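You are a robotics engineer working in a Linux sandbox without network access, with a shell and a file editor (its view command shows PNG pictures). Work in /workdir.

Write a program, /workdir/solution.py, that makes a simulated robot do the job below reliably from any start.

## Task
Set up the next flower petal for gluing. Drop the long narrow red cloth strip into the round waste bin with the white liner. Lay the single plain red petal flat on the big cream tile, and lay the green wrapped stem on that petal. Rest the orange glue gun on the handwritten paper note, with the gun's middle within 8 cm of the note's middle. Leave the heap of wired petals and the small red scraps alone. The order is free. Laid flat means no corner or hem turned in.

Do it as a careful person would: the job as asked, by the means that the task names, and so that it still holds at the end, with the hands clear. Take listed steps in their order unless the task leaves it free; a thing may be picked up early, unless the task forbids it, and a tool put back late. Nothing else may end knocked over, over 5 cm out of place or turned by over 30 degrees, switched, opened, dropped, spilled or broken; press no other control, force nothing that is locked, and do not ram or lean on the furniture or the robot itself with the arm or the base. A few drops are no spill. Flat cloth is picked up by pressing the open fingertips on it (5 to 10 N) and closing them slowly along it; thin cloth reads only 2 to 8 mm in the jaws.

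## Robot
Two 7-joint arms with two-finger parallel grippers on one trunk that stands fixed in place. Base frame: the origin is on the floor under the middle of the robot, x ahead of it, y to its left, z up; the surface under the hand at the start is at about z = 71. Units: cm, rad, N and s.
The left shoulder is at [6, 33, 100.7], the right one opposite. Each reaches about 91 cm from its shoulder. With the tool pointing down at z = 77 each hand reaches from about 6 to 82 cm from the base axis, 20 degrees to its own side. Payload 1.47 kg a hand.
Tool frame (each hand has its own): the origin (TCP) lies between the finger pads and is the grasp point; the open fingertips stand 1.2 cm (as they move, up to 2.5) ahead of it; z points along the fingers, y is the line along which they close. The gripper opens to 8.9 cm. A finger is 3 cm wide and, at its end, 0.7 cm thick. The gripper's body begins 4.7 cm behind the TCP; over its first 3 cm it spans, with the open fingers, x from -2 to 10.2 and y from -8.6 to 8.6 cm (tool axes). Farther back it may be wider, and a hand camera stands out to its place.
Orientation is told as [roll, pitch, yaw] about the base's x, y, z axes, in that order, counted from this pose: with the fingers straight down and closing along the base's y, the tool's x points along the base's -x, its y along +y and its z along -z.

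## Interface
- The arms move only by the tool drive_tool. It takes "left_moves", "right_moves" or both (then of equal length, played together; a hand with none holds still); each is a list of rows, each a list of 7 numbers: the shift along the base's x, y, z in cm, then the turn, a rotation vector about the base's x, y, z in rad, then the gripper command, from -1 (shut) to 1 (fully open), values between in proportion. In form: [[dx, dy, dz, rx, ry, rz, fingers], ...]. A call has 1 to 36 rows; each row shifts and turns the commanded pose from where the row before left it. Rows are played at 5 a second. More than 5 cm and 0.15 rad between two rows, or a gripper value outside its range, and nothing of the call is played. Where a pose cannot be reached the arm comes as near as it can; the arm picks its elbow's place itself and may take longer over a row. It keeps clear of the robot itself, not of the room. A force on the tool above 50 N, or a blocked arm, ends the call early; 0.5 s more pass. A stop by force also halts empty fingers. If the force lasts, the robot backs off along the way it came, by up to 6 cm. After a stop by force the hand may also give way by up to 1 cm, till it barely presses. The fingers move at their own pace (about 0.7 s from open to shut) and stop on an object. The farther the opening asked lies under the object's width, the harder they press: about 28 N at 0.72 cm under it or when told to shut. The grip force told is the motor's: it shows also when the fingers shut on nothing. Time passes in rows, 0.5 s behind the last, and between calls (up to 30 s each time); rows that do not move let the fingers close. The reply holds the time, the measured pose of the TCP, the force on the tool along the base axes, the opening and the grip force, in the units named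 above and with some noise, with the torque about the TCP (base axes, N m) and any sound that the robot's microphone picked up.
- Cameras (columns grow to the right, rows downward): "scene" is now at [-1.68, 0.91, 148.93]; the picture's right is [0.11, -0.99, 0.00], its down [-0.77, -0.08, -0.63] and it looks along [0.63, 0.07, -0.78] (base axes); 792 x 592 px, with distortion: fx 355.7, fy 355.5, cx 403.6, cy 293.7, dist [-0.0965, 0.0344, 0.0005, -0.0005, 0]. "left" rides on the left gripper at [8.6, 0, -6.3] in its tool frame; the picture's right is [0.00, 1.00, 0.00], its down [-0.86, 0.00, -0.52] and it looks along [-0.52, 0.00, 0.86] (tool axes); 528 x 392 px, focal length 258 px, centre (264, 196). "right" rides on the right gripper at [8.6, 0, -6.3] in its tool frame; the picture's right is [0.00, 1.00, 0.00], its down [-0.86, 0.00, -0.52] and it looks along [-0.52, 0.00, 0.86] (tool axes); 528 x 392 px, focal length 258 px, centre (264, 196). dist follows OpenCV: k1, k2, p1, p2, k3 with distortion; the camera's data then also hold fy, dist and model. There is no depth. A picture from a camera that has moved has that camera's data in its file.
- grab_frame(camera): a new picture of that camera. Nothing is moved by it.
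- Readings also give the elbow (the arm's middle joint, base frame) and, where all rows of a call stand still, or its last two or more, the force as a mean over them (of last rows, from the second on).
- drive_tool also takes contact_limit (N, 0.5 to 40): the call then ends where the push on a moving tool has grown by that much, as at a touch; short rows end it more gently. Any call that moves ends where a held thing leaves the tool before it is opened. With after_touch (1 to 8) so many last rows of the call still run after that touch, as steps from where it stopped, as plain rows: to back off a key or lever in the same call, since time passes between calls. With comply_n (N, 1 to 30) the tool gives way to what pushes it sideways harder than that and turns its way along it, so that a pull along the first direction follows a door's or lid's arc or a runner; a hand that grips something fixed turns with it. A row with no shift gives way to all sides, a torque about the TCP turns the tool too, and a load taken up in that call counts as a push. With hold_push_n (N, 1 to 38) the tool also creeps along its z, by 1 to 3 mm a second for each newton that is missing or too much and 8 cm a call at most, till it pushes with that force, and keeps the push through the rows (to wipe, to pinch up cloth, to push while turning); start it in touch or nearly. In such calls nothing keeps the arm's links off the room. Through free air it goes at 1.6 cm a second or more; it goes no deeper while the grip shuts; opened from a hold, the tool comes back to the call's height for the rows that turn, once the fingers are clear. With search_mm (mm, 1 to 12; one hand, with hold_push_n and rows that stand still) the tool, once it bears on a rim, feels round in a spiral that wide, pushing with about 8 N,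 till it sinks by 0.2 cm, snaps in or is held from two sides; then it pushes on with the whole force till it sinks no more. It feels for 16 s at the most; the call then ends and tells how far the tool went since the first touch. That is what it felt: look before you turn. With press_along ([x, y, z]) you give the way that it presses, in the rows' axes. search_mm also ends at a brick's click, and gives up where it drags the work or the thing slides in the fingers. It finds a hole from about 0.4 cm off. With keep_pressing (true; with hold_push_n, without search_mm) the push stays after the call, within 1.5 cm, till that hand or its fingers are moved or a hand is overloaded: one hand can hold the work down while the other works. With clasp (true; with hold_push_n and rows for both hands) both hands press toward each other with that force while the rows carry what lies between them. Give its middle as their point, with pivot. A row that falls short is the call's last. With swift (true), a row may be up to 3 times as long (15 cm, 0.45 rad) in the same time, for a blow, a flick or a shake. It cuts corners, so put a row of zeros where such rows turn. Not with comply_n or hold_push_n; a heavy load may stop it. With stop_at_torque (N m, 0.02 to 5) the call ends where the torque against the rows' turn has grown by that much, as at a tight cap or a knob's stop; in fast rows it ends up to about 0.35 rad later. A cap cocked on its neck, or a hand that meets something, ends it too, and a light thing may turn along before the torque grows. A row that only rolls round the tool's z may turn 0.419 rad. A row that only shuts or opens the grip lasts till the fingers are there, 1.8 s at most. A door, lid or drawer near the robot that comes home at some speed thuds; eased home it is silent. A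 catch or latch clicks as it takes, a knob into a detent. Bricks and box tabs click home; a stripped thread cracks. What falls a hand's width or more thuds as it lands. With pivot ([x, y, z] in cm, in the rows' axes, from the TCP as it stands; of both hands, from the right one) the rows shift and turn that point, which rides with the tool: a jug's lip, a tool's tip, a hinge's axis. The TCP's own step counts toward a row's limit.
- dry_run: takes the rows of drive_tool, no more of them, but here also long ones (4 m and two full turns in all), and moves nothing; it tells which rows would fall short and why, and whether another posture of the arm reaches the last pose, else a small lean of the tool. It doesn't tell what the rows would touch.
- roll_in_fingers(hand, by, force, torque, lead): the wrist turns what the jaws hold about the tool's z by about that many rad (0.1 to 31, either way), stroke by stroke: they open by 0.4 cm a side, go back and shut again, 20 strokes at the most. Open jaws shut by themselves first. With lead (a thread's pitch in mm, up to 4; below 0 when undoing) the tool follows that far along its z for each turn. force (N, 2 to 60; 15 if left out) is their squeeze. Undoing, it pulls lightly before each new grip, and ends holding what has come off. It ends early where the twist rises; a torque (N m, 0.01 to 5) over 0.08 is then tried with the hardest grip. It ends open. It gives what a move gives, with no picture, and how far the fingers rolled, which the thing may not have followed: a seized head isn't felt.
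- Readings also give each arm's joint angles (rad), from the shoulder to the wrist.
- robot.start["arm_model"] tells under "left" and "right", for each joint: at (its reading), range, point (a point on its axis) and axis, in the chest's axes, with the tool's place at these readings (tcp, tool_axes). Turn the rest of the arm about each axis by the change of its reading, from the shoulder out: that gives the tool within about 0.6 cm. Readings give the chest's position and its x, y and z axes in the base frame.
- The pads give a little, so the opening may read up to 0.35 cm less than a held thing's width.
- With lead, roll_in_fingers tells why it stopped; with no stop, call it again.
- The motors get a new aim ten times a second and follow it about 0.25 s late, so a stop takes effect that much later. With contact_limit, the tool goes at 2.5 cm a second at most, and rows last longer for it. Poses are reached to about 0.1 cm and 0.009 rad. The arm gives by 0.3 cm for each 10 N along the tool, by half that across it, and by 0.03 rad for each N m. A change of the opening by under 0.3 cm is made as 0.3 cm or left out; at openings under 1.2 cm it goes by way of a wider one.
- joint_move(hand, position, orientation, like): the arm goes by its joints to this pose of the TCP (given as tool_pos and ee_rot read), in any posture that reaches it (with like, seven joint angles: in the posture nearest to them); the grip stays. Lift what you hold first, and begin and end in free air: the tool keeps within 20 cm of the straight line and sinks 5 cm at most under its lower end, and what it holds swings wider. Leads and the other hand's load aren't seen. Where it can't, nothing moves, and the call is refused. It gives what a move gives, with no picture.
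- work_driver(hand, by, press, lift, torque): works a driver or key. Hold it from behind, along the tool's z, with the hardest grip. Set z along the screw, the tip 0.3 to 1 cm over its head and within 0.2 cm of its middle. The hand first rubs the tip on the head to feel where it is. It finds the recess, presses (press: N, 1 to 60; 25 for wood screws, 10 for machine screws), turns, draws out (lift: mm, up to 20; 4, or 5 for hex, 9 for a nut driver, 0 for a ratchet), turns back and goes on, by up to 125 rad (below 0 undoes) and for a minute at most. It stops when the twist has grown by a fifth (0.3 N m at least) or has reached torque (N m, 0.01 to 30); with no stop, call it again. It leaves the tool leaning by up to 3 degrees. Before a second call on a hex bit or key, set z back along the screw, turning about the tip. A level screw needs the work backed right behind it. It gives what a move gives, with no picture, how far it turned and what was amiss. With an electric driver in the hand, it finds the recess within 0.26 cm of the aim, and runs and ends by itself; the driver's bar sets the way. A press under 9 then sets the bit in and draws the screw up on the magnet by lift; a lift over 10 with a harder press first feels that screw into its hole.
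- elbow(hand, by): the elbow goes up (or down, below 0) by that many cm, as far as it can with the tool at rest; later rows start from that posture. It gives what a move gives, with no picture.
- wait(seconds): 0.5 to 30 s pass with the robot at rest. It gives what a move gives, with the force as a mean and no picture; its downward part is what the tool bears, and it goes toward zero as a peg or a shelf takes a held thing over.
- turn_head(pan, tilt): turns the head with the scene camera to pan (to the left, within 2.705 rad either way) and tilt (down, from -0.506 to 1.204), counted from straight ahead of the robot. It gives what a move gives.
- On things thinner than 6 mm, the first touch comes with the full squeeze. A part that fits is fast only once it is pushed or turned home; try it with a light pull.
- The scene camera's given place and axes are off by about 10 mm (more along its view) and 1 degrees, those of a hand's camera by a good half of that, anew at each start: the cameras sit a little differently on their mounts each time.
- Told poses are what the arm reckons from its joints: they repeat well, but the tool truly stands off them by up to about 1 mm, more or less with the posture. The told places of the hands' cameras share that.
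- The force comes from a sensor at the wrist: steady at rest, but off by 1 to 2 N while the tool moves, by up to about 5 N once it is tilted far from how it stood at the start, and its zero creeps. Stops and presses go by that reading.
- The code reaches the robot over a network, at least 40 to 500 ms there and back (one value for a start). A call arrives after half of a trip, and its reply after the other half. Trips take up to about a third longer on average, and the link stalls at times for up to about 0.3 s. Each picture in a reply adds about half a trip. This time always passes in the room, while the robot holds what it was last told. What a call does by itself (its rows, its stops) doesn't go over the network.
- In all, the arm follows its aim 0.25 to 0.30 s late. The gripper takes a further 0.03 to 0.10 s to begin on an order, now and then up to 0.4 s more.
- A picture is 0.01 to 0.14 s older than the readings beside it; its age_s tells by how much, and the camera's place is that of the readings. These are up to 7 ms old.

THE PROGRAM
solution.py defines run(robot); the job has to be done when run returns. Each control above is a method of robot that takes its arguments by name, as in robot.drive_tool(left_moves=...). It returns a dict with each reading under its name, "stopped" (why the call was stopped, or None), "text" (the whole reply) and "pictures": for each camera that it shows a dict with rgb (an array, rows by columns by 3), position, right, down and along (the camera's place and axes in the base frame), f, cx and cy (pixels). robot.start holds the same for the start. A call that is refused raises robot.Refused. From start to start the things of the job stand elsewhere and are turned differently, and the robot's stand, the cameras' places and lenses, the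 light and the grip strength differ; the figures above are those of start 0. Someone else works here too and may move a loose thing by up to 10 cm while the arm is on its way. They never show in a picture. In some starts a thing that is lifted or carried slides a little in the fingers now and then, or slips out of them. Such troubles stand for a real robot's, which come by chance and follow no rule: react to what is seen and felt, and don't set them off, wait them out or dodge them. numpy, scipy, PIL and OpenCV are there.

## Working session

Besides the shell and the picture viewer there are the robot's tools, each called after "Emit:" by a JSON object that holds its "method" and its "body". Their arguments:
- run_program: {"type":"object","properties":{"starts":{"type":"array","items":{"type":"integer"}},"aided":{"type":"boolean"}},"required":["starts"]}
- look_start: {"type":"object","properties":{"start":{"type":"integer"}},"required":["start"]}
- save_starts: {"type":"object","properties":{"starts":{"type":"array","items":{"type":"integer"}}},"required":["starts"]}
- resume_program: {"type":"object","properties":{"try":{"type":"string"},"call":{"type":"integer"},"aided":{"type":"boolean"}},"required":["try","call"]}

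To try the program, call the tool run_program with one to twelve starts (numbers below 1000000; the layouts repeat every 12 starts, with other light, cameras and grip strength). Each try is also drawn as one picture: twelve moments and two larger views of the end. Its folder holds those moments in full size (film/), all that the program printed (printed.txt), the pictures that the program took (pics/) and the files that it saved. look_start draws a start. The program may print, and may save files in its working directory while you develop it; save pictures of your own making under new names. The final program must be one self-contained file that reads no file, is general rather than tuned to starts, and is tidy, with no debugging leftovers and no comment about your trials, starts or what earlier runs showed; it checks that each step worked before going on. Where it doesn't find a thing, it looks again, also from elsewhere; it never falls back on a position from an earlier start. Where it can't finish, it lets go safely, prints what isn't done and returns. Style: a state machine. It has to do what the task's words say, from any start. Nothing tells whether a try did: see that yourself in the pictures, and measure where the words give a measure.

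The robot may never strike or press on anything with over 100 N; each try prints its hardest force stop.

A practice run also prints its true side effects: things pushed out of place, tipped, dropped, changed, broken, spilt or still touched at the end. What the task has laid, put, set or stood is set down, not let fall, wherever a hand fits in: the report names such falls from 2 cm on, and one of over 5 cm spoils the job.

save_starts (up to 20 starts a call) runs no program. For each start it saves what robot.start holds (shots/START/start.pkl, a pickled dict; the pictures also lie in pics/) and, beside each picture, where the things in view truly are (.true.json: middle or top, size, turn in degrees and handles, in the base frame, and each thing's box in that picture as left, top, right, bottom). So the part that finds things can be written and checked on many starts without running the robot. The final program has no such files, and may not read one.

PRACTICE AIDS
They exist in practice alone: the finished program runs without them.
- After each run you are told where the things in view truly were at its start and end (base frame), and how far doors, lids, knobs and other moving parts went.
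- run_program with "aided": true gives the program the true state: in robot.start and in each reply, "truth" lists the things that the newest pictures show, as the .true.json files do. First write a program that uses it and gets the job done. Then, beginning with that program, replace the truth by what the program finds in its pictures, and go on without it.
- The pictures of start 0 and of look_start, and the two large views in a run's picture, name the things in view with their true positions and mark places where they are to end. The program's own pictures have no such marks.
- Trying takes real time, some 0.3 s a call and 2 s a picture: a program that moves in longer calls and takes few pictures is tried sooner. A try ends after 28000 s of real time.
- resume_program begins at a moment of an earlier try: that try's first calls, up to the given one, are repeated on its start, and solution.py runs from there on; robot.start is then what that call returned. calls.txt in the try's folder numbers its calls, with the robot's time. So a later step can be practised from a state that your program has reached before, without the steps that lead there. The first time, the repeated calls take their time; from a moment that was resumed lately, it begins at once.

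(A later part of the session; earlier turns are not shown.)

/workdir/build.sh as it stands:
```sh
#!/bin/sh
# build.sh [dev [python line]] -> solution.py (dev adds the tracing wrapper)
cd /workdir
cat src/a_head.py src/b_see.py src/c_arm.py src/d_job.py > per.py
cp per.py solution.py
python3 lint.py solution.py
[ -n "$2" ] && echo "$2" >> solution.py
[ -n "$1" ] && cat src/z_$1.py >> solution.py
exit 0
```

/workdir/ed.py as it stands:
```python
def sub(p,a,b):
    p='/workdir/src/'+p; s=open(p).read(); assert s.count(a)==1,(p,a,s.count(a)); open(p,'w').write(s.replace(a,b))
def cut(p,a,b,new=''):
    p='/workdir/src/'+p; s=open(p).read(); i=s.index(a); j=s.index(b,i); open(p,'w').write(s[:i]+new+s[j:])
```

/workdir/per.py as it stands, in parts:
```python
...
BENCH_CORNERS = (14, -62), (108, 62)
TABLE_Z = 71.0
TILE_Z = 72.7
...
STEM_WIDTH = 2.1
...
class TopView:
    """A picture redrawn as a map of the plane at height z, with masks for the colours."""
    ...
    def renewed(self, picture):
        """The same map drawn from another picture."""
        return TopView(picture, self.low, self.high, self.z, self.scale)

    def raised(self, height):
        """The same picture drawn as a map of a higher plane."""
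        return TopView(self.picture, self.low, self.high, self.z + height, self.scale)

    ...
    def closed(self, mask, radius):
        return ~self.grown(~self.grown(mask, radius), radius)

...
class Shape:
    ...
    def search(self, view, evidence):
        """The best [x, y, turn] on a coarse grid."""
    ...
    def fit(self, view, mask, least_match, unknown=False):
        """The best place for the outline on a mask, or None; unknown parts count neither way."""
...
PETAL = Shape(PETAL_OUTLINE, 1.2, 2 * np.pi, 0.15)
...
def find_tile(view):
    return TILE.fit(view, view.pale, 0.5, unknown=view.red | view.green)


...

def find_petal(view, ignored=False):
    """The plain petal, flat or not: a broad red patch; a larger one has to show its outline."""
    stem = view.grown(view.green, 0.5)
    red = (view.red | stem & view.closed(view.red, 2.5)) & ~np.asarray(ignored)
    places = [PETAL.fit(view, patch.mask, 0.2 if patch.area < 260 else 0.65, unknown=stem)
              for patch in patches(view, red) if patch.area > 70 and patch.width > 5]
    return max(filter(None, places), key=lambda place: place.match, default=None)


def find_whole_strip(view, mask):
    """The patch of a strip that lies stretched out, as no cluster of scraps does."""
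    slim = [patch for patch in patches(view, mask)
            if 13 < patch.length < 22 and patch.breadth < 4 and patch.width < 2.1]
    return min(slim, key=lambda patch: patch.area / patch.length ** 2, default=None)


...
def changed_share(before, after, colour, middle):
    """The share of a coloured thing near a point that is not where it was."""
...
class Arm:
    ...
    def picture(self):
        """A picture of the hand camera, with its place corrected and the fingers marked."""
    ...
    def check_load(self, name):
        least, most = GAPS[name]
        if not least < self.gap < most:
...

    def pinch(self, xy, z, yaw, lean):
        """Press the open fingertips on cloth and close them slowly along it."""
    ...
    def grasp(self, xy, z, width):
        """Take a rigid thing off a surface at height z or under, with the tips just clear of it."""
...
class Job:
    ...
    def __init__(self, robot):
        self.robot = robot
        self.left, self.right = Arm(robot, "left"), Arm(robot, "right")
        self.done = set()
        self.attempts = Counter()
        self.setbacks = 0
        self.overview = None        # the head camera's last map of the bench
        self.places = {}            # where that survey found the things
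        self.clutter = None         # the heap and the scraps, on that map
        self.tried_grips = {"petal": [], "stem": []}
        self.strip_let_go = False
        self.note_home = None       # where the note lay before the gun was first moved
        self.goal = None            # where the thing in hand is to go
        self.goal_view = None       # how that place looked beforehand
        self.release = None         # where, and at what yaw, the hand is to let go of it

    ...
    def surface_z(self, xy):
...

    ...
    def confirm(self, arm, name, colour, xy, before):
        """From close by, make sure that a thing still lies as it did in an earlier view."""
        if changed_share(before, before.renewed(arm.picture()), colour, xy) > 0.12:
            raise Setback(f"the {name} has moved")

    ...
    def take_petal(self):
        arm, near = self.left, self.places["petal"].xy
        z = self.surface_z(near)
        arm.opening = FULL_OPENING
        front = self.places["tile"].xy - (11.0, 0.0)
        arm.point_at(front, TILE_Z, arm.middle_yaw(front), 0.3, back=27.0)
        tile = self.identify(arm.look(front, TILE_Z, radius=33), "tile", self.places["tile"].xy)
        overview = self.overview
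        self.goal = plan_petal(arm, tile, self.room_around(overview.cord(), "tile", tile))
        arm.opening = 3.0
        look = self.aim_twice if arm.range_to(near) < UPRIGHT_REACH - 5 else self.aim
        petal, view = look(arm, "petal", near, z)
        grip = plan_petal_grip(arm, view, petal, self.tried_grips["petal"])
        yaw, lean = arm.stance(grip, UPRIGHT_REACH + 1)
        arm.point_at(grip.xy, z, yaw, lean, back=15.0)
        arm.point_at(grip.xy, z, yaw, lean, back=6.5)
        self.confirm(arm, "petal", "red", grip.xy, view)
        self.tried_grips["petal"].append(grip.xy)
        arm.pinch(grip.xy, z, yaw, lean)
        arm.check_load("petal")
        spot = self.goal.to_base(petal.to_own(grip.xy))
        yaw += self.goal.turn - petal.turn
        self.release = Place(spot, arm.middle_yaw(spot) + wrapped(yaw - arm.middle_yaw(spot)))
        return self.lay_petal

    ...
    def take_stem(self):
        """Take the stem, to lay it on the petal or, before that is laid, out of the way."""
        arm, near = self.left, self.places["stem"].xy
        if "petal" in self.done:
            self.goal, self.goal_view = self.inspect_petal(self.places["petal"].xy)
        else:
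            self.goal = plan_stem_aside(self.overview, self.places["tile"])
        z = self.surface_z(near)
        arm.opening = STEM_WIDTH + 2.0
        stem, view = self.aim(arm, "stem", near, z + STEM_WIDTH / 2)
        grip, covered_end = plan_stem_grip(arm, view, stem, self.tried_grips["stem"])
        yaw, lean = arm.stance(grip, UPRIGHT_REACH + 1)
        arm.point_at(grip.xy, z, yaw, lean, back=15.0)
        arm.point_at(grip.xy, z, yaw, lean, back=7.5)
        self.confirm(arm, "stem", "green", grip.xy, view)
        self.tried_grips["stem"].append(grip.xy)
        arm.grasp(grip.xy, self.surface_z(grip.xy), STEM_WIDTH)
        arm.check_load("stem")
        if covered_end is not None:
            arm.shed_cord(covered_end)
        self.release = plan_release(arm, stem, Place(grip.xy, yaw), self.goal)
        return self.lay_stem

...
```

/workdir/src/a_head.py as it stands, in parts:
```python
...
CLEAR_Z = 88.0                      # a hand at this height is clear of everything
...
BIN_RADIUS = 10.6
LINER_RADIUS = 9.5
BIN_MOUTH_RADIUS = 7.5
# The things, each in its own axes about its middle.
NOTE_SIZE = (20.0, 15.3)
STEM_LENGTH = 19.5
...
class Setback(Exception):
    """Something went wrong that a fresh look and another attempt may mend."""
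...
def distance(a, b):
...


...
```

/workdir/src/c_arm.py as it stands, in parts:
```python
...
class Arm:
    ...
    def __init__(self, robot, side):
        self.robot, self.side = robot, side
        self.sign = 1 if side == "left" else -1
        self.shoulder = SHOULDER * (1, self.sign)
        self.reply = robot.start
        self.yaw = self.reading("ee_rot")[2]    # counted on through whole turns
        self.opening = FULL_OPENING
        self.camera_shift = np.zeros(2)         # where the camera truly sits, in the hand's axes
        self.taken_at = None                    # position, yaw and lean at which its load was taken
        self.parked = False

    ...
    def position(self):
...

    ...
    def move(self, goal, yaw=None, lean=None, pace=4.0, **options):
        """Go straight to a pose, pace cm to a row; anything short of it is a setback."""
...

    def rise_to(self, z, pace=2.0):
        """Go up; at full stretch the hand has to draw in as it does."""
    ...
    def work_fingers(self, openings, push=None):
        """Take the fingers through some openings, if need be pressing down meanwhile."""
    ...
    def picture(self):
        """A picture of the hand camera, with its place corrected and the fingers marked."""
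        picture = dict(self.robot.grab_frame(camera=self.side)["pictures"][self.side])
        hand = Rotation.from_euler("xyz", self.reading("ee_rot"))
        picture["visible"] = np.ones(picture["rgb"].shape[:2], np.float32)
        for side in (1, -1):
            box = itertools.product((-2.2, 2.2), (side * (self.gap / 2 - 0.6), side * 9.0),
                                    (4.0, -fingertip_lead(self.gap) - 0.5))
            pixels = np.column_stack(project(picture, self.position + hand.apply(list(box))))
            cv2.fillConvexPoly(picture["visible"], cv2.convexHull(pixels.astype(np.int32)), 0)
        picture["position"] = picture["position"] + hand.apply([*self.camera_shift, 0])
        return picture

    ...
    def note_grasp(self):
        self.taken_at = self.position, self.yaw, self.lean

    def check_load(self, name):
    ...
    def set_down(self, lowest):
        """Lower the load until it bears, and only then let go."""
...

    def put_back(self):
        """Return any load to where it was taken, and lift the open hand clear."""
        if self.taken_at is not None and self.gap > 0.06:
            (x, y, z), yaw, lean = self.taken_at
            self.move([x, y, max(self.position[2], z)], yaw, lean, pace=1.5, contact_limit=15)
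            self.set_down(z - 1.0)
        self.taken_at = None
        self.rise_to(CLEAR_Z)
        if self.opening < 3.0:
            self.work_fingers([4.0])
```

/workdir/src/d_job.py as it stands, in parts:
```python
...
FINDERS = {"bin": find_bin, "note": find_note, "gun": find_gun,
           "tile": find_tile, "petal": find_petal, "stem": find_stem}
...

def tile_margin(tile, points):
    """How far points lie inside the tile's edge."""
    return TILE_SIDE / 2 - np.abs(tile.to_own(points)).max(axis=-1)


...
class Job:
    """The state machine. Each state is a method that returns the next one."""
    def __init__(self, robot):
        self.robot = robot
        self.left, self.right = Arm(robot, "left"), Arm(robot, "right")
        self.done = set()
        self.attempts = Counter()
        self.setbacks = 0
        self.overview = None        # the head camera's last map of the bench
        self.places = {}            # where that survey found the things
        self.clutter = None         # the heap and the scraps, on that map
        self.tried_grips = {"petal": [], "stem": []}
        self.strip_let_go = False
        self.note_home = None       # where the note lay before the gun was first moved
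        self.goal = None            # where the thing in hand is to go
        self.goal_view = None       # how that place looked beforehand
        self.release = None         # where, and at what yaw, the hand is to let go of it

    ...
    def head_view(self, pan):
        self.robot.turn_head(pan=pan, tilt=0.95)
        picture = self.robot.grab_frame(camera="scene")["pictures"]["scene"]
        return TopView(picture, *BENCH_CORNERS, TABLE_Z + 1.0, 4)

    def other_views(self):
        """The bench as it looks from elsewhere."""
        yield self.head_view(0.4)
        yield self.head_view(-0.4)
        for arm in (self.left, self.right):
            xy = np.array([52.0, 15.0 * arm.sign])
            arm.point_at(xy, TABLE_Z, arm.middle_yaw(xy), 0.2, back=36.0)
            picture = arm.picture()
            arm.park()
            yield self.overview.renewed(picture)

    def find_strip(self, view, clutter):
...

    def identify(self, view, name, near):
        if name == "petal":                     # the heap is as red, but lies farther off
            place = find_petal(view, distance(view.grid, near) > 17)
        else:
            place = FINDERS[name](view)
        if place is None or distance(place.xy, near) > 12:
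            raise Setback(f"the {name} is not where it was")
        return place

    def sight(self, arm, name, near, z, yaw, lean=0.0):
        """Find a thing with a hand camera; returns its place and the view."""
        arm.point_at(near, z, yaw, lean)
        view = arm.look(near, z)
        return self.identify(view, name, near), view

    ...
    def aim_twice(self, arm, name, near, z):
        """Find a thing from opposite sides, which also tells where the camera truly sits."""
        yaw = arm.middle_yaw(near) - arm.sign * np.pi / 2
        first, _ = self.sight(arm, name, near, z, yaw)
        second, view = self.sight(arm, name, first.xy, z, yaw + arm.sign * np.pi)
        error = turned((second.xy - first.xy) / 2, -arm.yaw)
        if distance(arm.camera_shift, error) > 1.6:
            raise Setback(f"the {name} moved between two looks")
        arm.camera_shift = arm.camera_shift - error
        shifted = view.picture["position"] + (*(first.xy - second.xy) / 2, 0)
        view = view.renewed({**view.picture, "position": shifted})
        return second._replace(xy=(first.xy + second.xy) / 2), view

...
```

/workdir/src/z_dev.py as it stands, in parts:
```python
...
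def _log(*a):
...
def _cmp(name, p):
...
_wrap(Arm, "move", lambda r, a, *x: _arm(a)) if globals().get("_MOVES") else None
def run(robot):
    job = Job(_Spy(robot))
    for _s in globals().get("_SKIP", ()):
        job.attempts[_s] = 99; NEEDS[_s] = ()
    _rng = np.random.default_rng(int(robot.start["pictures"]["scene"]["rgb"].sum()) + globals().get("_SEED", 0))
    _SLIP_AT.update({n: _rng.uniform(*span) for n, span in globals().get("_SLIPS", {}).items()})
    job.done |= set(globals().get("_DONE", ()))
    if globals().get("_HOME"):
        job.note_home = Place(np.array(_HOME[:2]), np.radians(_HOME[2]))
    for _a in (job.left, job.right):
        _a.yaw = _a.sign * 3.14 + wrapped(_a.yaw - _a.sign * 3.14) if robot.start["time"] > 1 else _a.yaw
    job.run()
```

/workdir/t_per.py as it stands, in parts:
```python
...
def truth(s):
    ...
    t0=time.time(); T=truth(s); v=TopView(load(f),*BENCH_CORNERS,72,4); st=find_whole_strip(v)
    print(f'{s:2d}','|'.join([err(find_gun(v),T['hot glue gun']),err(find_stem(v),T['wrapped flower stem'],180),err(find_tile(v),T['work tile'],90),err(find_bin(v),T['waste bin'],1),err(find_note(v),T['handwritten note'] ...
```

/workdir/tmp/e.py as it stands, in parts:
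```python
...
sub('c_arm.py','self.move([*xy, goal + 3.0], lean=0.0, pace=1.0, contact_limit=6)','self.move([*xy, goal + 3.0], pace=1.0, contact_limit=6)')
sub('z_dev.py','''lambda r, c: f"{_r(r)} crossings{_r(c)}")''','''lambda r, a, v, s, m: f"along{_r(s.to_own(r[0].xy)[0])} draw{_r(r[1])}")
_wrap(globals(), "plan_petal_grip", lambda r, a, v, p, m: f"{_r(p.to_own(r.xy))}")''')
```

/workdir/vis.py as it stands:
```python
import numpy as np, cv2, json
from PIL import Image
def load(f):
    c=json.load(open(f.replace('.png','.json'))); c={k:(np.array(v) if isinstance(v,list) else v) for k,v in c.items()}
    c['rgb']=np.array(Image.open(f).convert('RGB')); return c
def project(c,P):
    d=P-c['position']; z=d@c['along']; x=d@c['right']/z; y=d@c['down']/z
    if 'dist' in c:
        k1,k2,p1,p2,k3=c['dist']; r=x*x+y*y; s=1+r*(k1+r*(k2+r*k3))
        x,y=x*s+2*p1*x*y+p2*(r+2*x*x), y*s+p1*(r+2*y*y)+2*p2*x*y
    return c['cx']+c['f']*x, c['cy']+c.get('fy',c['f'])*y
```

View /workdir/tmp/m.png

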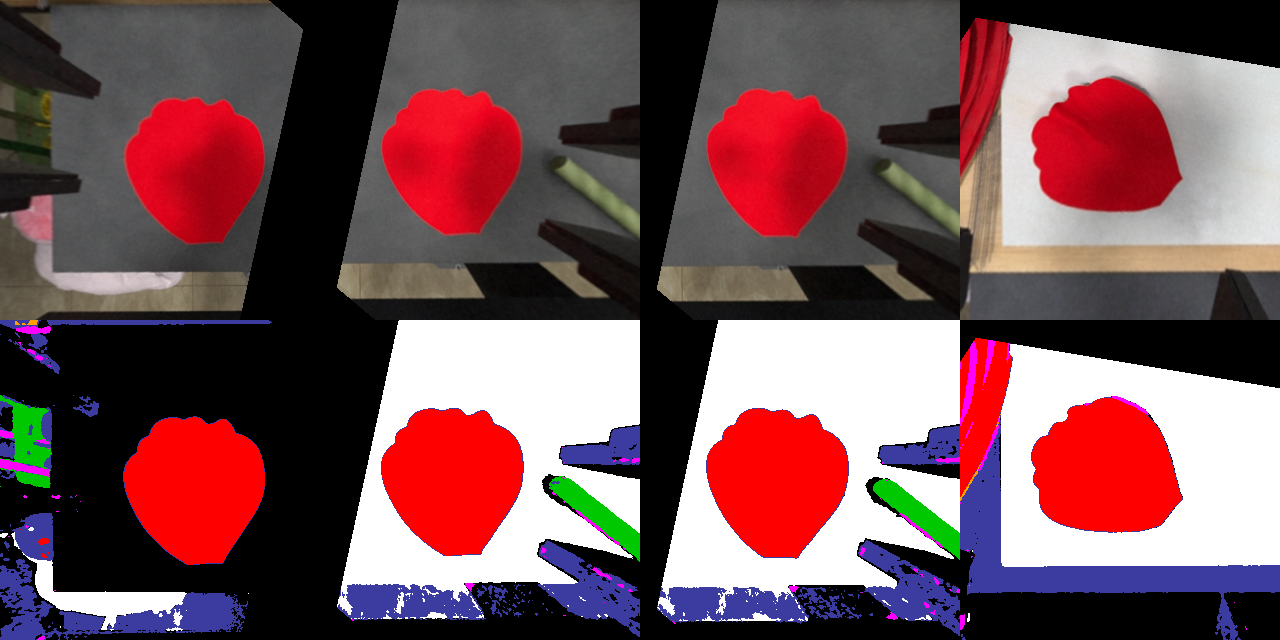

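```bash
cd /workdir; cat > t14.py <<'E'
import glob,sys,time
from per import *
from vis import load
from multiprocessing import Pool
H=np.arange(-2.4,2.5,0.4)
def best(f,z,find):
    c=load(f); m=(c['position']+c['along']*(c['position'][2]-z)/-c['along'][2]*0.6)[:2]
    v=TopView(c,m-19,m+19,z,8); r=[(p.match if (p:=find(v.raised(h))) else 0) for h in H]
    return f'{H[np.argmax(r)]:4.1f}({max(r):.2f}/{r[6]:.2f})'
def one(d):
    R=sorted(glob.glob(d+'/pics/*right.png')); L=sorted(glob.glob(d+'/pics/*left.png'))
    return f"{d[5:]:12s} f{load(L[1])['f']:.0f} bin {best(R[1],TILE_Z,find_bin)} {best(R[2],TILE_Z,find_bin)} note {best(R[-1],71,find_note)} gun {best(R[-1],72.3,find_gun)} | petal {best(L[2],71,find_petal)} {best(L[3],71,find_petal)}"
if __name__=='__main__':
    t=time.time()
    for r in Pool(4).imap(one,sorted(glob.glob('runs/02[134]_start*'))): print(r)
    print(time.time()-t)
E
nproc; OMP_NUM_THREADS=1 python3 t14.py
```

```text
2
021_start14  f258 bin -0.4(0.85/0.83) -0.8(0.85/0.83) note -0.4(0.83/0.81) gun  0.8(0.92/0.90) | petal  0.8(0.94/0.77)  0.8(0.93/0.78)
021_start19  f258 bin -0.8(0.84/0.78) -1.2(0.85/0.79) note -0.8(0.88/0.82) gun -0.0(0.94/0.94) | petal  0.8(0.94/0.74)  0.8(0.92/0.72)
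021_start21  f258 bin -0.0(0.84/0.84) -0.4(0.84/0.84) note -0.4(0.79/0.79) gun  1.2(0.90/0.83) | petal  0.8(0.93/0.73)  1.2(0.92/0.71)
021_start22  f258 bin -0.8(0.83/0.79) -0.8(0.84/0.81) note -0.4(0.81/0.79) gun -0.4(0.92/0.92) | petal  0.4(0.93/0.93)  0.4(0.93/0.92)
021_start23  f258 bin -0.4(0.85/0.84) -0.4(0.85/0.84) note -0.4(0.87/0.86) gun  1.2(0.93/0.88) | petal  0.4(0.93/0.83)  0.8(0.93/0.83)
023_start24  f258 bin -1.6(0.85/0.72) -1.2(0.86/0.79) note -1.2(0.87/0.77) gun -0.4(0.94/0.91) | petal  1.6(0.94/0.57)  1.6(0.94/0.56)
023_start25  f258 bin -0.4(0.83/0.82) -0.4(0.84/0.83) note -0.4(0.79/0.78) gun  0.4(0.92/0.92) | petal  0.8(0.94/0.77)  0.8(0.94/0.76)
023_start26  f258 bin -0.0(0.85/0.85) -0.0(0.85/0.85) note  0.8(0.81/0.77) gun  1.2(0.91/0.85) | petal  0.8(0.94/0.81)  0.8(0.95/0.79)
023_start27  f258 bin -0.4(0.84/0.83) -0.4(0.84/0.83) note -0.0(0.82/0.82) gun  0.4(0.93/0.90) | petal -0.0(0.93/0.93) -0.0(0.93/0.93)
023_start28  f258 bin  0.4(0.85/0.85)  0.4(0.84/0.84) note  0.8(0.86/0.81) gun  0.8(0.92/0.89) | petal -0.0(0.94/0.94) -0.0(0.93/0.93)
023_start29  f258 bin -0.4(0.83/0.82) -0.8(0.85/0.83) note -0.4(0.83/0.82) gun  0.8(0.87/0.82) | petal  1.2(0.94/0.69)  1.2(0.93/0.70)
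024_start1   f258 bin -1.6(0.83/0.74) -1.6(0.83/0.74) note -0.8(0.83/0.76) gun -0.4(0.93/0.92) | petal -0.4(0.94/0.92) -0.0(0.93/0.93)
024_start3   f258 bin -0.8(0.85/0.82) -0.8(0.84/0.82) note -0.4(0.79/0.76) gun  0.4(0.91/0.90) | petal  0.8(0.94/0.76)  0.8(0.94/0.76)
024_start4   f258 bin -0.8(0.85/0.83) -0.8(0.84/0.83) note -0.4(0.85/0.83) gun -0.0(0.92/0.92) | petal  1.6(0.94/0.57)  1.6(0.94/0.57)
024_start6   f258 bin -0.0(0.85/0.85) -0.0(0.85/0.85) note  0.4(0.86/0.85) gun  0.8(0.93/0.88) | petal  0.4(0.95/0.88)  0.4(0.94/0.89)
56.94868230819702
```

```bash
cd /workdir; python3 - <<'E'
from ed import sub, cut
import numpy as np, re
s=open('src/a_head.py').read()
m=re.search(r'PETAL_OUTLINE = \[.*?\n(.*?)\]\nPETAL_GRIP',s,re.S)
pts=np.array(eval('['+m.group(1)+']'))*1.02
items=[f'({x:.1f}, {y:.1f})' for x,y in pts]
lines=[', '.join(items[i:i+6]) for i in range(0,len(items),6)]
open('src/a_head.py','w').write(s.replace(m.group(1),'    '+',\n    '.join(lines)))
sub('a_head.py','LINER_RADIUS = 9.5','LINER_RADIUS = 9.3')
sub('a_head.py','NOTE_SIZE = (20.0, 15.3)','NOTE_SIZE = (19.8, 15.1)')
sub('c_arm.py','self.camera_shift = np.zeros(2) ','self.camera_shift = np.zeros(3) ')
sub('c_arm.py','hand.apply([*self.camera_shift, 0])','hand.apply(self.camera_shift)')
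sub('c_arm.py','# position, yaw and lean at which its load was taken','# position, yaw, lean and gap as its load was taken')
sub('c_arm.py','self.taken_at = self.position, self.yaw, self.lean\n','self.taken_at = self.position, self.yaw, self.lean, self.gap\n')
cut('c_arm.py','    def put_back(self):','        if self.opening < 3.0:','''    def put_back(self):
        """Return any load to where it was taken, and lift the open hand clear."""
        if self.taken_at is not None:
            (x, y, z), yaw, lean, gap = self.taken_at
            if self.gap > max(0.06, gap - 0.9):
                self.move([x, y, max(self.position[2], z)], yaw, lean, pace=1.5, contact_limit=15)
                self.set_down(z - 1.0)
        self.taken_at = None
''')
sub('c_arm.py','''        if self.opening < 3.0:
            self.work_fingers([4.0])
''','''        if self.opening < 3.0:
            self.work_fingers([3.0] * 3)
        self.rise_to(CLEAR_Z)
''')
cut('d_job.py','    def identify(self','    def sight(self','''    def identify(self, view, name, near):
        place = find_near(view, name, near)
        if place is None:
            raise Setback(f"the {name} is not where it was")
        return place

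''')
sub('d_job.py','''def tile_margin(tile''','''def find_near(view, name, near):
    """A thing that a close view shows not far from where it is expected, or None."""
    if name == "petal":                         # the heap is as red, but lies farther off
        place = find_petal(view, distance(view.grid, near) > 19)
    else:
        place = FINDERS[name](view)
    return place if place and distance(place.xy, near) < 14 else None


def height_error(view, name, near):
    """How much lower than told the camera sits, judged by the size of a known thing."""
    places = {height: find_near(view.raised(height), name, near)
              for height in np.linspace(-2.0, 2.0, 11)}
    matches = {height: place.match for height, place in places.items()
               if place and place.match > 0.8}
    return max(matches, key=matches.get, default=0.0)


def tile_margin(tile''')
sub('d_job.py','''        first, _ = self.sight(arm, name, near, z, yaw)
''','''        rough, view = self.sight(arm, name, near, z, yaw)
        arm.camera_shift[2] -= height_error(view, name, rough.xy)
        first, _ = self.sight(arm, name, rough.xy, z, yaw)
''')
sub('d_job.py','''        if distance(arm.camera_shift, error) > 1.6:''','''        if distance(arm.camera_shift[:2], error) > 1.8:''')
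sub('d_job.py','''        arm.camera_shift = arm.camera_shift - error''','''        arm.camera_shift[:2] -= error''')
E
./build.sh dev; sed -n '/def put_back/,$p' src/c_arm.py; grep -h "aim_twice" runs/02*/log.txt | sed 's/.*shift//' | sort -u | tr '\n' ' '; echo
python3 - <<'E'
import glob,re,numpy as np
for f in sorted(glob.glob('/workdir/runs/*/log.txt')):
    seen=set()
    for l in open(f):
        m=re.search(r'truth (.*?) (\[.*?\]) -> (\[.*?\])',l)
        if m and m[1] not in seen:
            seen.add(m[1]); a,b=np.array(eval(m[2])),np.array(eval(m[3]))
            if b[2]-a[2]<0.3 and np.linalg.norm(a-b)>2.2 and 'note' not in m[1]: print(f[14:-8],l[:90].strip())
E
```

```text
unused local contour in __init__
unused globals []
unused methods []
long lines []
    def put_back(self):
        """Return any load to where it was taken, and lift the open hand clear."""
        if self.taken_at is not None:
            (x, y, z), yaw, lean, gap = self.taken_at
            if self.gap > max(0.06, gap - 0.9):
                self.move([x, y, max(self.position[2], z)], yaw, lean, pace=1.5, contact_limit=15)
                self.set_down(z - 1.0)
        self.taken_at = None
        if self.opening < 3.0:
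            self.work_fingers([3.0] * 3)
        self.rise_to(CLEAR_Z)


[-0.04, -0.13] [-0.04, 0.14] [-0.04, 0.62] [-0.05, 0.26] [-0.12, 0.42] [-0.13, 0.81] [-0.14, -0.16] [-0.2, -0.22] [-0.2, -0.27] [-0.22, -0.17] [-0.29, 0.28] [-0.29, 0.63] [-0.3, 0.24] [-0.34, 0.5] [-0.37, 0.02] [-0.37, 0.46] [-0.42, 0.11] [-0.43, 0.21] [-0.52, 0.04] [-0.54, 0.28] [-0.89, -0.55] [-1.48, -0.41] [0.02, 0.13] [0.03, -0.01] [0.03, -0.58] [0.03, 0.44] [0.04, 0.38] [0.05, 0.08] [0.08, -0.24] [0.08, 0.44] [0.1, -0.01] [0.11, -0.14] [0.12, 0.43] [0.15, -0.23] [0.15, 0.71] [0.15, 0.8] [0.16, -0.24] [0.18, 0.07] [0.2, -0.1] [0.22, 0.49] [0.25, 0.49] [0.26, -0.32] [0.26, 0.15] [0.27, -0.32] [0.27, 0.24] [0.28, -0.61] [0.32, -0.06] [0.34, 0.17] [0.37, -0.03] [0.37, 0.38] [0.38, 0.03] [0.39, -0.32] [0.39, 0.14] [0.46, 0.22] [0.51, 0.01] [0.54, 0.51] [0.55, -0.34] [0.58, -0.03] [0.61, -0.21] [0.62, -0.06] [0.63, 0.51] [0.7, -0.25] [0.73, -0.23] [0.93, 0.11] 
008_start0 [ 41 111.2]    truth wrapped flower stem [35.2, 15.2, 72.0] -> [30.5, 9.5, 72.0] 138.0 47
017_start2 [ 13 156.5]    truth hot glue gun [42.0, -31.1, 72.3] -> [33.9, -22.0, 72.3] 93.0 0 None N
```

```bash
cd /workdir; python3 - <<'E'
from ed import sub, cut
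sub('d_job.py','distance(view.grid, near) > 19)','distance(view.grid, near) > 14)')
sub('d_job.py','distance(place.xy, near) < 14 else','distance(place.xy, near) < 12 else')
sub('b_see.py','''    red = (view.red | stem & view.closed(view.red, 2.5)) & ~np.asarray(ignored)
    places = [PETAL.fit(view, patch.mask, 0.2 if patch.area < 260 else 0.65, unknown=stem)
''','''    red = (view.red | stem & view.closed(view.red, 2.5)) & ~ignored
    places = [PETAL.fit(view, patch.mask, 0.2 if patch.area < 260 else 0.65, stem | ignored)
''')
sub('b_see.py','def find_petal(view, ignored=False):','def find_petal(view, ignored):')
sub('d_job.py','''        if changed_share(before, before.renewed(arm.picture()), colour, xy) > 0.12:
''','''        most = 0.12 if name == "gun" else 0.25      # the gun's switch leaves little play
        if changed_share(before, before.renewed(arm.picture()), colour, xy) > most:
''')
sub('d_job.py','''        self.tried_grips = {"petal": [], "stem": []}
''','''        self.misses = []            # where the last grips came up wrong
''')
sub('d_job.py','self.tried_grips["petal"])','self.misses)')
sub('d_job.py','self.tried_grips["stem"])','self.misses)')
sub('d_job.py','''        self.tried_grips["petal"].append(grip.xy)
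        arm.pinch(grip.xy, z, yaw, lean)
        arm.check_load("petal")
''','''        self.misses.append(grip.xy)
        arm.pinch(grip.xy, z, yaw, lean)
        arm.check_load("petal")
        self.misses.clear()
''')
sub('d_job.py','''        self.tried_grips["stem"].append(grip.xy)
        arm.grasp(grip.xy, self.surface_z(grip.xy), STEM_WIDTH)
        arm.check_load("stem")
''','''        self.misses.append(grip.xy)
        arm.grasp(grip.xy, self.surface_z(grip.xy), STEM_WIDTH)
        arm.check_load("stem")
        self.misses.clear()
''')
E
./build.sh dev; cat > t15.py <<'E'
import glob,sys,time
from per import *
from vis import load
# scene survey on every run's first parked picture
def one(d):
    f=sorted(glob.glob(d+'/pics/*scene.png'))[1]
    v=TopView(load(f),*BENCH_CORNERS,72,4); z=np.zeros_like(v.seen)
    P={n:(F(v) if n!='petal' else find_petal(v,z)) for n,F in FINDERS.items()}
    return f"{d[5:]:12s} "+' '.join(f"{n}:{p.match:.2f}" if p else n+':NONE' for n,p in P.items())+f" strip:{bool(find_whole_strip(v,v.red))}"
if __name__=='__main__':
    for d in sorted(glob.glob(sys.argv[1])): print(one(d))
E
python3 t15.py 'runs/02[134]_start*'; python3 - <<'E'
import sys,glob; sys.path.insert(0,'/workdir')
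from per import *
from vis import load
from PIL import Image
ims=[]
for d in ('023_start25','023_start24'):
    f=sorted(glob.glob(f'/workdir/runs/{d}/pics/*scene.png'))[1]
    v=TopView(load(f),*BENCH_CORNERS,72,4); a=np.clip(v.rgb,0,255).astype('u1'); m=np.zeros_like(a)
    m[v.coloured]=(60,60,160); m[v.pale]=(255,255,255); m[v.red]=(255,0,0); m[v.orange]=(255,160,0); m[v.green]=(0,200,0)
    o=lambda x: np.ascontiguousarray(x.transpose(1,0,2)[::-1,::-1]); ims.append(np.vstack([o(a),o(m)]))
Image.fromarray(np.hstack(ims)).save('/workdir/tmp/m.png')
E
```

```text
unused local contour in __init__
unused globals []
unused methods []
long lines []
021_start14  bin:0.75 note:0.79 gun:0.69 tile:0.83 petal:0.90 stem:0.75 strip:True
021_start19  bin:0.83 note:0.87 gun:0.75 tile:0.96 petal:0.90 stem:0.88 strip:True
021_start21  bin:0.82 note:0.88 gun:0.64 tile:0.81 petal:0.84 stem:0.75 strip:True
021_start22  bin:0.83 note:0.88 gun:0.80 tile:0.86 petal:0.93 stem:0.75 strip:True
021_start23  bin:0.82 note:0.88 gun:0.80 tile:0.95 petal:0.90 stem:0.85 strip:True
023_start24  bin:0.82 note:0.87 gun:0.68 tile:0.95 petal:0.89 stem:0.59 strip:True
023_start25  bin:0.68 note:0.78 gun:0.72 tile:0.62 petal:0.82 stem:0.67 strip:True
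023_start26  bin:0.85 note:0.86 gun:0.70 tile:0.95 petal:0.91 stem:0.77 strip:True
023_start27  bin:0.85 note:0.89 gun:0.78 tile:0.93 petal:0.91 stem:0.83 strip:True
023_start28  bin:0.85 note:0.88 gun:0.76 tile:0.91 petal:0.93 stem:0.81 strip:True
023_start29  bin:0.83 note:0.87 gun:0.81 tile:0.92 petal:0.89 stem:0.67 strip:True
024_start1   bin:0.84 note:0.89 gun:0.68 tile:0.93 petal:0.87 stem:0.65 strip:True
024_start3   bin:0.81 note:0.85 gun:0.68 tile:0.88 petal:0.87 stem:0.72 strip:True
024_start4   bin:0.80 note:0.84 gun:0.69 tile:0.72 petal:0.75 stem:0.77 strip:True
024_start6   bin:0.77 note:0.83 gun:0.66 tile:0.81 petal:0.90 stem:0.75 strip:True
```

View /workdir/tmp/m.png

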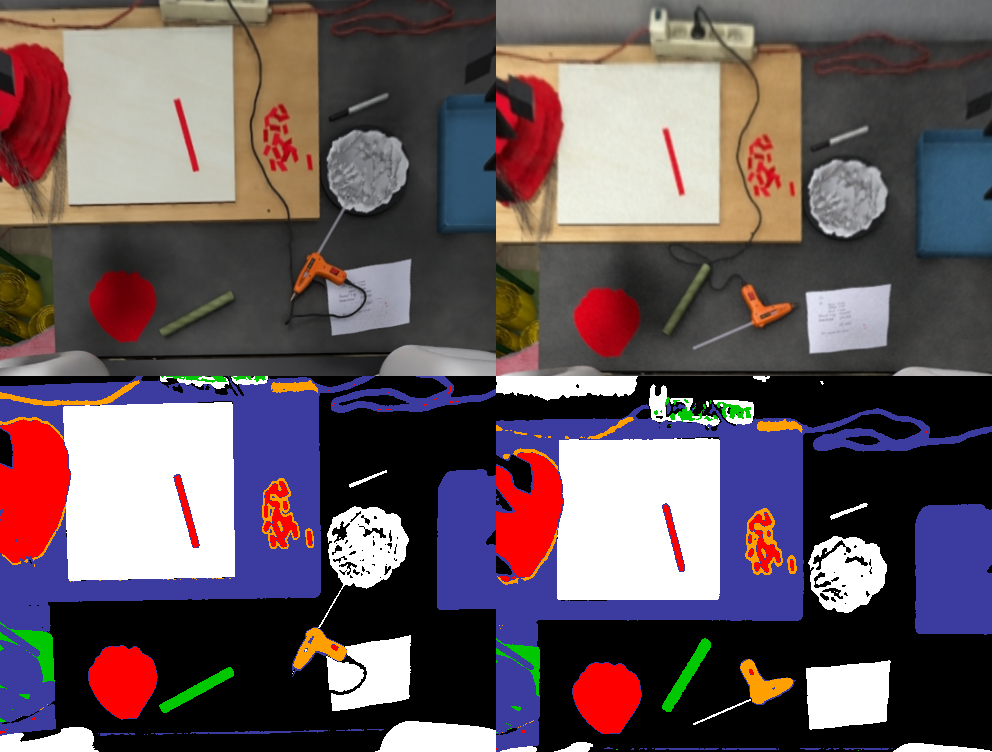

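```bash
cd /workdir; cat > t16.py <<'E'
import glob,sys,time,json
from per import *
from vis import load
from t_per import truth
from multiprocessing import Pool
N={"gun": "hot glue gun", "note": "handwritten note", "bin": "waste bin", "tile": "work tile", "petal": "plain petal", "stem": "wrapped flower stem"}
def rep(v,T):
    z=np.zeros_like(v.seen); P={n:(F(v) if n!='petal' else find_petal(v,z)) for n,F in FINDERS.items()}
    e=[distance(p.xy,np.array(T[N[n]].get('centre',T[N[n]].get('top')))[:2]) for n,p in P.items() if p and N[n] in T]
    return ' '.join(f"{p.match:.2f}" if p else 'NONE' for n,p in P.items())+f" e{np.mean(e):.1f}/{max(e):.1f}"
def one(d):
    f=sorted(glob.glob(d+'/pics/*scene.png'))[1]; T=truth(int(d.split('start')[1]))
    v=TopView(load(f),*BENCH_CORNERS,72,4); H=np.linspace(-7.5,7.5,11); t=time.time()
    r=[(p.match if (p:=find_tile(v.raised(h))) else 0) for h in H]; h=H[np.argmax(r)]
    return f"{d[5:]:12s} {rep(v,T)} | h{h:4.1f} {rep(v.raised(h),T)} {time.time()-t:.0f}s"
if __name__=='__main__':
    print(list(FINDERS))
    for r in Pool(2).imap(one,sorted(glob.glob('runs/02[134]_start*')+glob.glob('runs/01[89]_start1*'))): print(r)
E
OMP_NUM_THREADS=1 python3 t16.py
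```

```text
['bin', 'note', 'gun', 'tile', 'petal', 'stem']
018_start13  0.83 0.88 0.75 0.91 0.91 0.68 e1.3/1.8 | h 1.5 0.85 0.84 0.79 0.96 0.92 0.73 e1.5/2.3 8s
018_start16  0.80 0.84 0.66 0.86 0.85 0.76 e0.8/1.9 | h 1.5 0.83 0.88 0.71 0.96 0.92 0.80 e0.7/1.1 9s
018_start17  0.80 0.88 0.80 0.90 0.91 0.65 e1.2/2.1 | h 1.5 0.81 0.85 0.83 0.97 0.90 0.68 e1.1/1.7 9s
019_start12  0.84 0.88 0.64 0.83 0.89 0.57 e2.6/3.8 | h 3.0 0.85 0.76 0.74 0.92 0.83 0.66 e1.6/2.7 9s
019_start18  0.85 0.84 0.75 0.78 0.82 0.81 e2.2/3.3 | h-3.0 0.83 0.87 0.66 0.94 0.90 0.73 e0.8/1.2 9s
021_start14  0.75 0.79 0.69 0.83 0.90 0.75 e3.4/4.4 | h 3.0 0.83 0.86 0.78 0.94 0.79 0.84 e2.9/3.7 9s
021_start19  0.83 0.87 0.75 0.96 0.90 0.88 e0.7/1.2 | h 0.0 0.83 0.87 0.75 0.96 0.90 0.88 e0.7/1.2 8s
021_start21  0.82 0.88 0.64 0.81 0.84 0.75 e1.7/2.4 | h 3.0 0.83 0.79 0.74 0.95 0.89 0.83 e2.1/3.3 8s
021_start22  0.83 0.88 0.80 0.86 0.93 0.75 e2.0/3.0 | h 1.5 0.85 0.86 0.85 0.95 0.90 0.78 e1.7/2.4 7s
021_start23  0.82 0.88 0.80 0.95 0.90 0.85 e1.7/2.8 | h 0.0 0.82 0.88 0.80 0.95 0.90 0.85 e1.7/2.8 8s
023_start24  0.82 0.87 0.68 0.95 0.89 0.59 e2.8/3.3 | h 0.0 0.82 0.87 0.68 0.95 0.89 0.59 e2.8/3.3 8s
023_start25  0.68 0.78 0.72 0.62 0.82 0.67 e2.8/4.2 | h 6.0 0.85 0.77 0.84 0.90 0.64 0.79 e1.7/2.2 8s
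023_start26  0.85 0.86 0.70 0.95 0.91 0.77 e0.6/1.0 | h 0.0 0.85 0.86 0.70 0.95 0.91 0.77 e0.6/1.0 8s
023_start27  0.85 0.89 0.78 0.93 0.91 0.83 e1.4/2.6 | h 0.0 0.85 0.89 0.78 0.93 0.91 0.83 e1.4/2.6 7s
023_start28  0.85 0.88 0.76 0.91 0.93 0.81 e0.7/1.2 | h-1.5 0.84 0.87 0.73 0.96 0.89 0.78 e0.5/1.1 8s
023_start29  0.83 0.87 0.81 0.92 0.89 0.67 e2.5/3.5 | h-1.5 0.82 0.89 0.76 0.95 0.93 0.62 e1.6/2.2 7s
024_start1   0.84 0.89 0.68 0.93 0.87 0.65 e2.4/3.1 | h 0.0 0.84 0.89 0.68 0.93 0.87 0.65 e2.4/3.1 7s
024_start3   0.81 0.85 0.68 0.88 0.87 0.72 e0.7/1.0 | h 1.5 0.84 0.89 0.73 0.96 0.94 0.76 e1.1/1.8 7s
024_start4   0.80 0.84 0.69 0.72 0.75 0.77 e1.5/2.8 | h 4.5 0.84 0.78 0.78 0.93 0.83 0.88 e2.6/4.1 7s
024_start6   0.77 0.83 0.66 0.81 0.90 0.75 e0.9/1.4 | h 3.0 0.84 0.86 0.76 0.94 0.82 0.82 e1.8/2.9 8s
```

```bash
cd /workdir; python3 - <<'E'
from ed import sub, cut
cut('d_job.py','def height_error(','def tile_margin(tile','''def height_error(view, find, most):
    """How much lower than told a camera sits, judged by the size of a thing that it shows."""
    places = {height: find(view.raised(height)) for height in np.linspace(-most, most, 9)}
    matches = {height: place.match for height, place in places.items()
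               if place and place.match > 0.8}
    return max(matches, key=matches.get, default=0.0)


''')
sub('d_job.py','height_error(view, name, rough.xy)','height_error(view, lambda v: find_near(v, name, rough.xy), 2.0)')
sub('d_job.py','''        return TopView(picture, *BENCH_CORNERS, TABLE_Z + 1.0, 4)
''','''        view = TopView(picture, *BENCH_CORNERS, TABLE_Z + 1.0, 4)
        if self.head_error is None:     # part of it is tilt, which tells less on near things
            self.head_error = 0.7 * height_error(view, find_tile, 7.0)
        return view.raised(self.head_error)
''')
sub('d_job.py','''            yield self.overview.renewed(picture)
''','''            yield TopView(picture, *BENCH_CORNERS, TABLE_Z + 1.0, 4)
''')
sub('d_job.py','''        self.overview = None ''','''        self.head_error = None      # how much lower than told the head camera seems to sit
        self.overview = None ''')
sub('z_dev.py','''def run(robot):
''','''if globals().get("_BLIND"):
    _loc = Job.locate
    def _locate(job, view, names, clutter=None):
        head = view.picture.get("dist") is not None
        _loc(job, view, [n for n in names if not (head and n in _BLIND)], clutter); _log("locate", head, [_cmp(n, p) for n, p in job.places.items() if n in _BLIND])
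    Job.locate = _locate
if globals().get("_FETCH"):
    _ts = Job.take_strip
    Job.take_strip = lambda job: job.fetch_strip_nearer if job.attempts["strip"] == 1 else _ts(job)
def run(robot):
''')
E
./build.sh dev '_BLIND=("stem","gun","bin"); _FETCH=1'
```

```text
unused local contour in __init__
unused globals []
unused methods []
long lines []
```

Emit:
{"method": "run_program", "body": {"starts": [6,9], "aided": true}}

```text
start 6: the program ran to its end; ended at 408 s after 238 calls; force stops 0; side effects: none; picture: runs/025_start6/film.png
truly, at the start (base frame, cm): cloth strip middle [79.1, 13.2, 72.9], its own corners [[87.2, 16.2, 72.9], [70.6, 11.8, 72.8], [71.0, 10.4, 72.7], [87.6, 14.7, 72.8]], 100% lying open; waste bin middle [71.2, -29.2, 61.8], turned -90.0 degrees; plain petal middle [40.9, 30.0, 71.2], its own corners [[34.2, 34.7, 71.0], [31.7, 27.0, 71.0], [45.8, 23.3, 71.0], [48.0, 34.8, 71.0]], 100% lying open; work tile top [83.8, 22.0, 72.7], turned -90.0 degrees; wrapped flower stem middle [38.3, 8.8, 72.0], turned -155.0 degrees; hot glue gun middle [45.0, -11.1, 72.3], turned -19.0 degrees; handwritten note middle [41.0, -30.0, 71.0], its own corners [[32.4, -20.5, 71.0], [34.4, -39.5, 71.0], [49.7, -40.6, 71.0], [47.7, -19.5, 71.0]], 100% lying open; glue gun switch middle [41.3, -8.6, 73.7], turned to 12.0 degrees (shut -12.0, open 12.0); glue gun trigger middle [43.4, -11.9, 72.3], turned to -0.0 degrees (shut 0.0, open 22.0); glue stick in the gun middle [30.3, -10.8, 72.3], slid to 0.0 (shut 0.0, open 9.0); stem wire middle [70.3, 43.2, 72.1], turned -4.0 degrees; stem wire middle [70.0, 44.1, 72.1], turned -5.0 degrees; stem wire middle [70.3, 43.8, 72.1], turned -5.0 degrees; stem wire middle [69.0, 45.6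, 72.1], turned -7.0 degrees; stem wire middle [71.1, 43.5, 72.1], turned -4.0 degrees; stem wire middle [68.9, 45.9, 72.1], turned -7.0 degrees
truly, at the end (base frame, cm): cloth strip middle [74.2, 15.7, 73.0], its own corners [[80.9, 21.1, 72.7], [66.9, 11.6, 73.1], [67.8, 10.4, 72.7], [81.7, 19.9, 72.8]], 100% lying open; waste bin middle [71.2, -29.2, 61.8], turned -90.0 degrees; plain petal middle [75.3, 32.2, 73.0], its own corners [[71.3, 25.2, 72.7], [79.1, 23.3, 72.7], [81.5, 37.7, 73.6], [70.0, 38.9, 73.3]], 100% lying open; work tile top [83.8, 22.0, 72.7], turned -90.0 degrees; wrapped flower stem middle [74.0, 31.3, 73.8], turned 94.0 degrees; hot glue gun middle [43.3, -29.9, 72.3], turned -7.0 degrees; handwritten note middle [41.0, -30.0, 71.0], its own corners [[32.5, -20.5, 71.0], [34.5, -39.5, 71.0], [49.7, -40.6, 71.0], [47.7, -19.5, 71.0]], 100% lying open; glue gun switch middle [39.1, -28.2, 73.7], turned to 12.0 degrees (shut -12.0, open 12.0); glue gun trigger middle [41.8, -30.9, 72.4], turned to -0.0 degrees (shut 0.0, open 22.0); glue stick in the gun middle [28.8, -32.6, 72.4], slid to 0.0 (shut 0.0, open 9.0); stem wire middle [68.9, 45.9, 72.1], turned -7.0 degrees; stem wire middle [69.0, 45.6, 72.1], turned -7.0 degrees; stem wire middle [69.2, 46.2, 72.1], turned -7.0 degrees; stem wire middle [70.0, 44.1, 72.1], turned -5.0 degrees; stem wire middle [70.3, 43.2, 72.1], turned -4.0 degrees; stem wire middle [70.3, 43.8, 72.1], turned -5.0 degrees
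truly, parts that move: glue gun switch turns from -12 (shut) to 12 (open) degrees: 12 at the start, 12 to 12 on the way, 12 at the end; glue gun trigger turns from 0 (shut) to 22 (open) degrees: -0 at the start, -0 to -0 on the way, -0 at the end; glue stick in the gun slides from 0 (shut) to 90 (open) mm: 0 at the start, 0 to 0 on the way, 0 at the end
Setback in <lambda>: the bin is not where it was
Setback in <lambda>: the bin is not where it was
Setback in <lambda>: the bin is not where it was
Setback in <lambda>: the bin is not where it was
Setback in <lambda>: the bin is not where it was
Setback in <lambda>: the bin is not where it was
Setback in <lambda>: the bin is not where it was
NOT DONE: drop the strip into the bin
Done: lay the petal flat on the tile
Done: lay the stem on the petal
Done: rest the glue gun on the note

start 9: the program ran to its end; ended at 565 s after 282 calls; force stops 0; side effects: none; picture: runs/025_start9/film.png
truly, at the start (base frame, cm): cloth strip middle [69.1, 18.2, 72.9], its own corners [[77.2, 21.2, 72.9], [60.6, 16.8, 72.8], [61.0, 15.4, 72.7], [77.6, 19.7, 72.8]], 100% lying open; waste bin middle [61.2, -24.2, 61.8], turned -90.0 degrees; plain petal middle [30.9, 35.0, 71.2], its own corners [[24.2, 39.7, 71.0], [21.7, 32.0, 71.0], [35.8, 28.3, 71.0], [38.0, 39.8, 71.0]], 100% lying open; work tile top [73.8, 27.0, 72.7], turned -90.0 degrees; wrapped flower stem middle [23.4, 13.8, 72.0], turned 76.0 degrees; hot glue gun middle [44.7, 8.1, 72.4], turned 13.0 degrees; handwritten note middle [31.0, -25.0, 71.0], its own corners [[22.5, -15.5, 71.0], [24.4, -34.5, 71.0], [39.7, -35.6, 71.0], [37.7, -14.5, 71.0]], 100% lying open; stem wire middle [60.3, 48.2, 72.1], turned -4.0 degrees; stem wire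 middle [61.1, 47.9, 72.1], turned -4.0 degrees; stem wire middle [60.3, 48.8, 72.1], turned -5.0 degrees; stem wire middle [60.0, 49.1, 72.1], turned -5.0 degrees; stem wire middle [61.1, 48.5, 72.1], turned -4.0 degrees; stem wire middle [60.6, 49.4, 72.1], turned -6.0 degrees; stem wire middle [60.6, 49.7, 72.1], turned -6.0 degrees; stem wire middle [60.0, 50.0, 72.1], turned -6.0 degrees; stem wire middle [59.0, 50.6, 72.1], turned -7.0 degrees
truly, at the end (base frame, cm): waste bin middle [61.2, -24.2, 61.8], turned -90.0 degrees; plain petal middle [68.5, 32.1, 72.9], its own corners [[61.9, 36.9, 72.7], [59.2, 29.3, 72.7], [73.3, 25.3, 73.0], [75.7, 36.7, 73.1]], 100% lying open; work tile top [73.8, 27.0, 72.7], turned -90.0 degrees; wrapped flower stem middle [68.3, 33.6, 73.8], turned 178.0 degrees; hot glue gun middle [35.7, -26.9, 72.1], turned 40.0 degrees; handwritten note middle [31.4, -25.0, 71.0], its own corners [[23.5, -15.0, 71.0], [24.3, -34.1, 71.0], [39.5, -36.1, 71.0], [38.7, -15.0, 71.0]], 100% lying open; glue gun switch middle [31.7, -28.6, 73.9], turned to 12.0 degrees (shut -12.0, open 12.0); glue stick in the gun middle [27.9, -39.2, 74.2], slid to 0.0 (shut 0.0, open 9.0); glue gun trigger middle [35.5, -28.6, 72.4], turned to -0.0 degrees (shut 0.0, open 22.0); stem wire middle [60.3, 48.2, 72.1], turned -4.0 degrees; stem wire middle [60.0, 49.1, 72.1], turned -5.0 degrees; stem wire middle [60.3, 48.8, 72.1], turned -5.0 degrees; stem wire middle [59.0, 50.6, 72.1], turned -7.0 degrees; stem wire middle [58.9, 50.9, 72.1], turned -7.0 degrees; stem wire middle [61.1, 47.9, 72.1], turned -4.0 degrees; stem wire middle [60.0, 50.0, 72.1], turned -6.0 degrees
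truly, parts that move: glue gun switch turns from -12 (shut) to 12 (open) degrees: 12 at the start, 12 to 12 on the way, 12 at the end; glue gun trigger turns from 0 (shut) to 22 (open) degrees: -0 at the start, -0 to -0 on the way, -0 at the end; glue stick in the gun slides from 0 (shut) to 90 (open) mm: -0 at the start, -0 to -0 on the way, 0 at the end
Setback in check_gun: the note is not where it was
Setback in check_gun: the note has been dragged out of place
Setback in check_gun: the gun is not near the note's middle
Done: drop the strip into the bin
Done: lay the petal flat on the tile
Done: lay the stem on the petal
Done: rest the glue gun on the note
```

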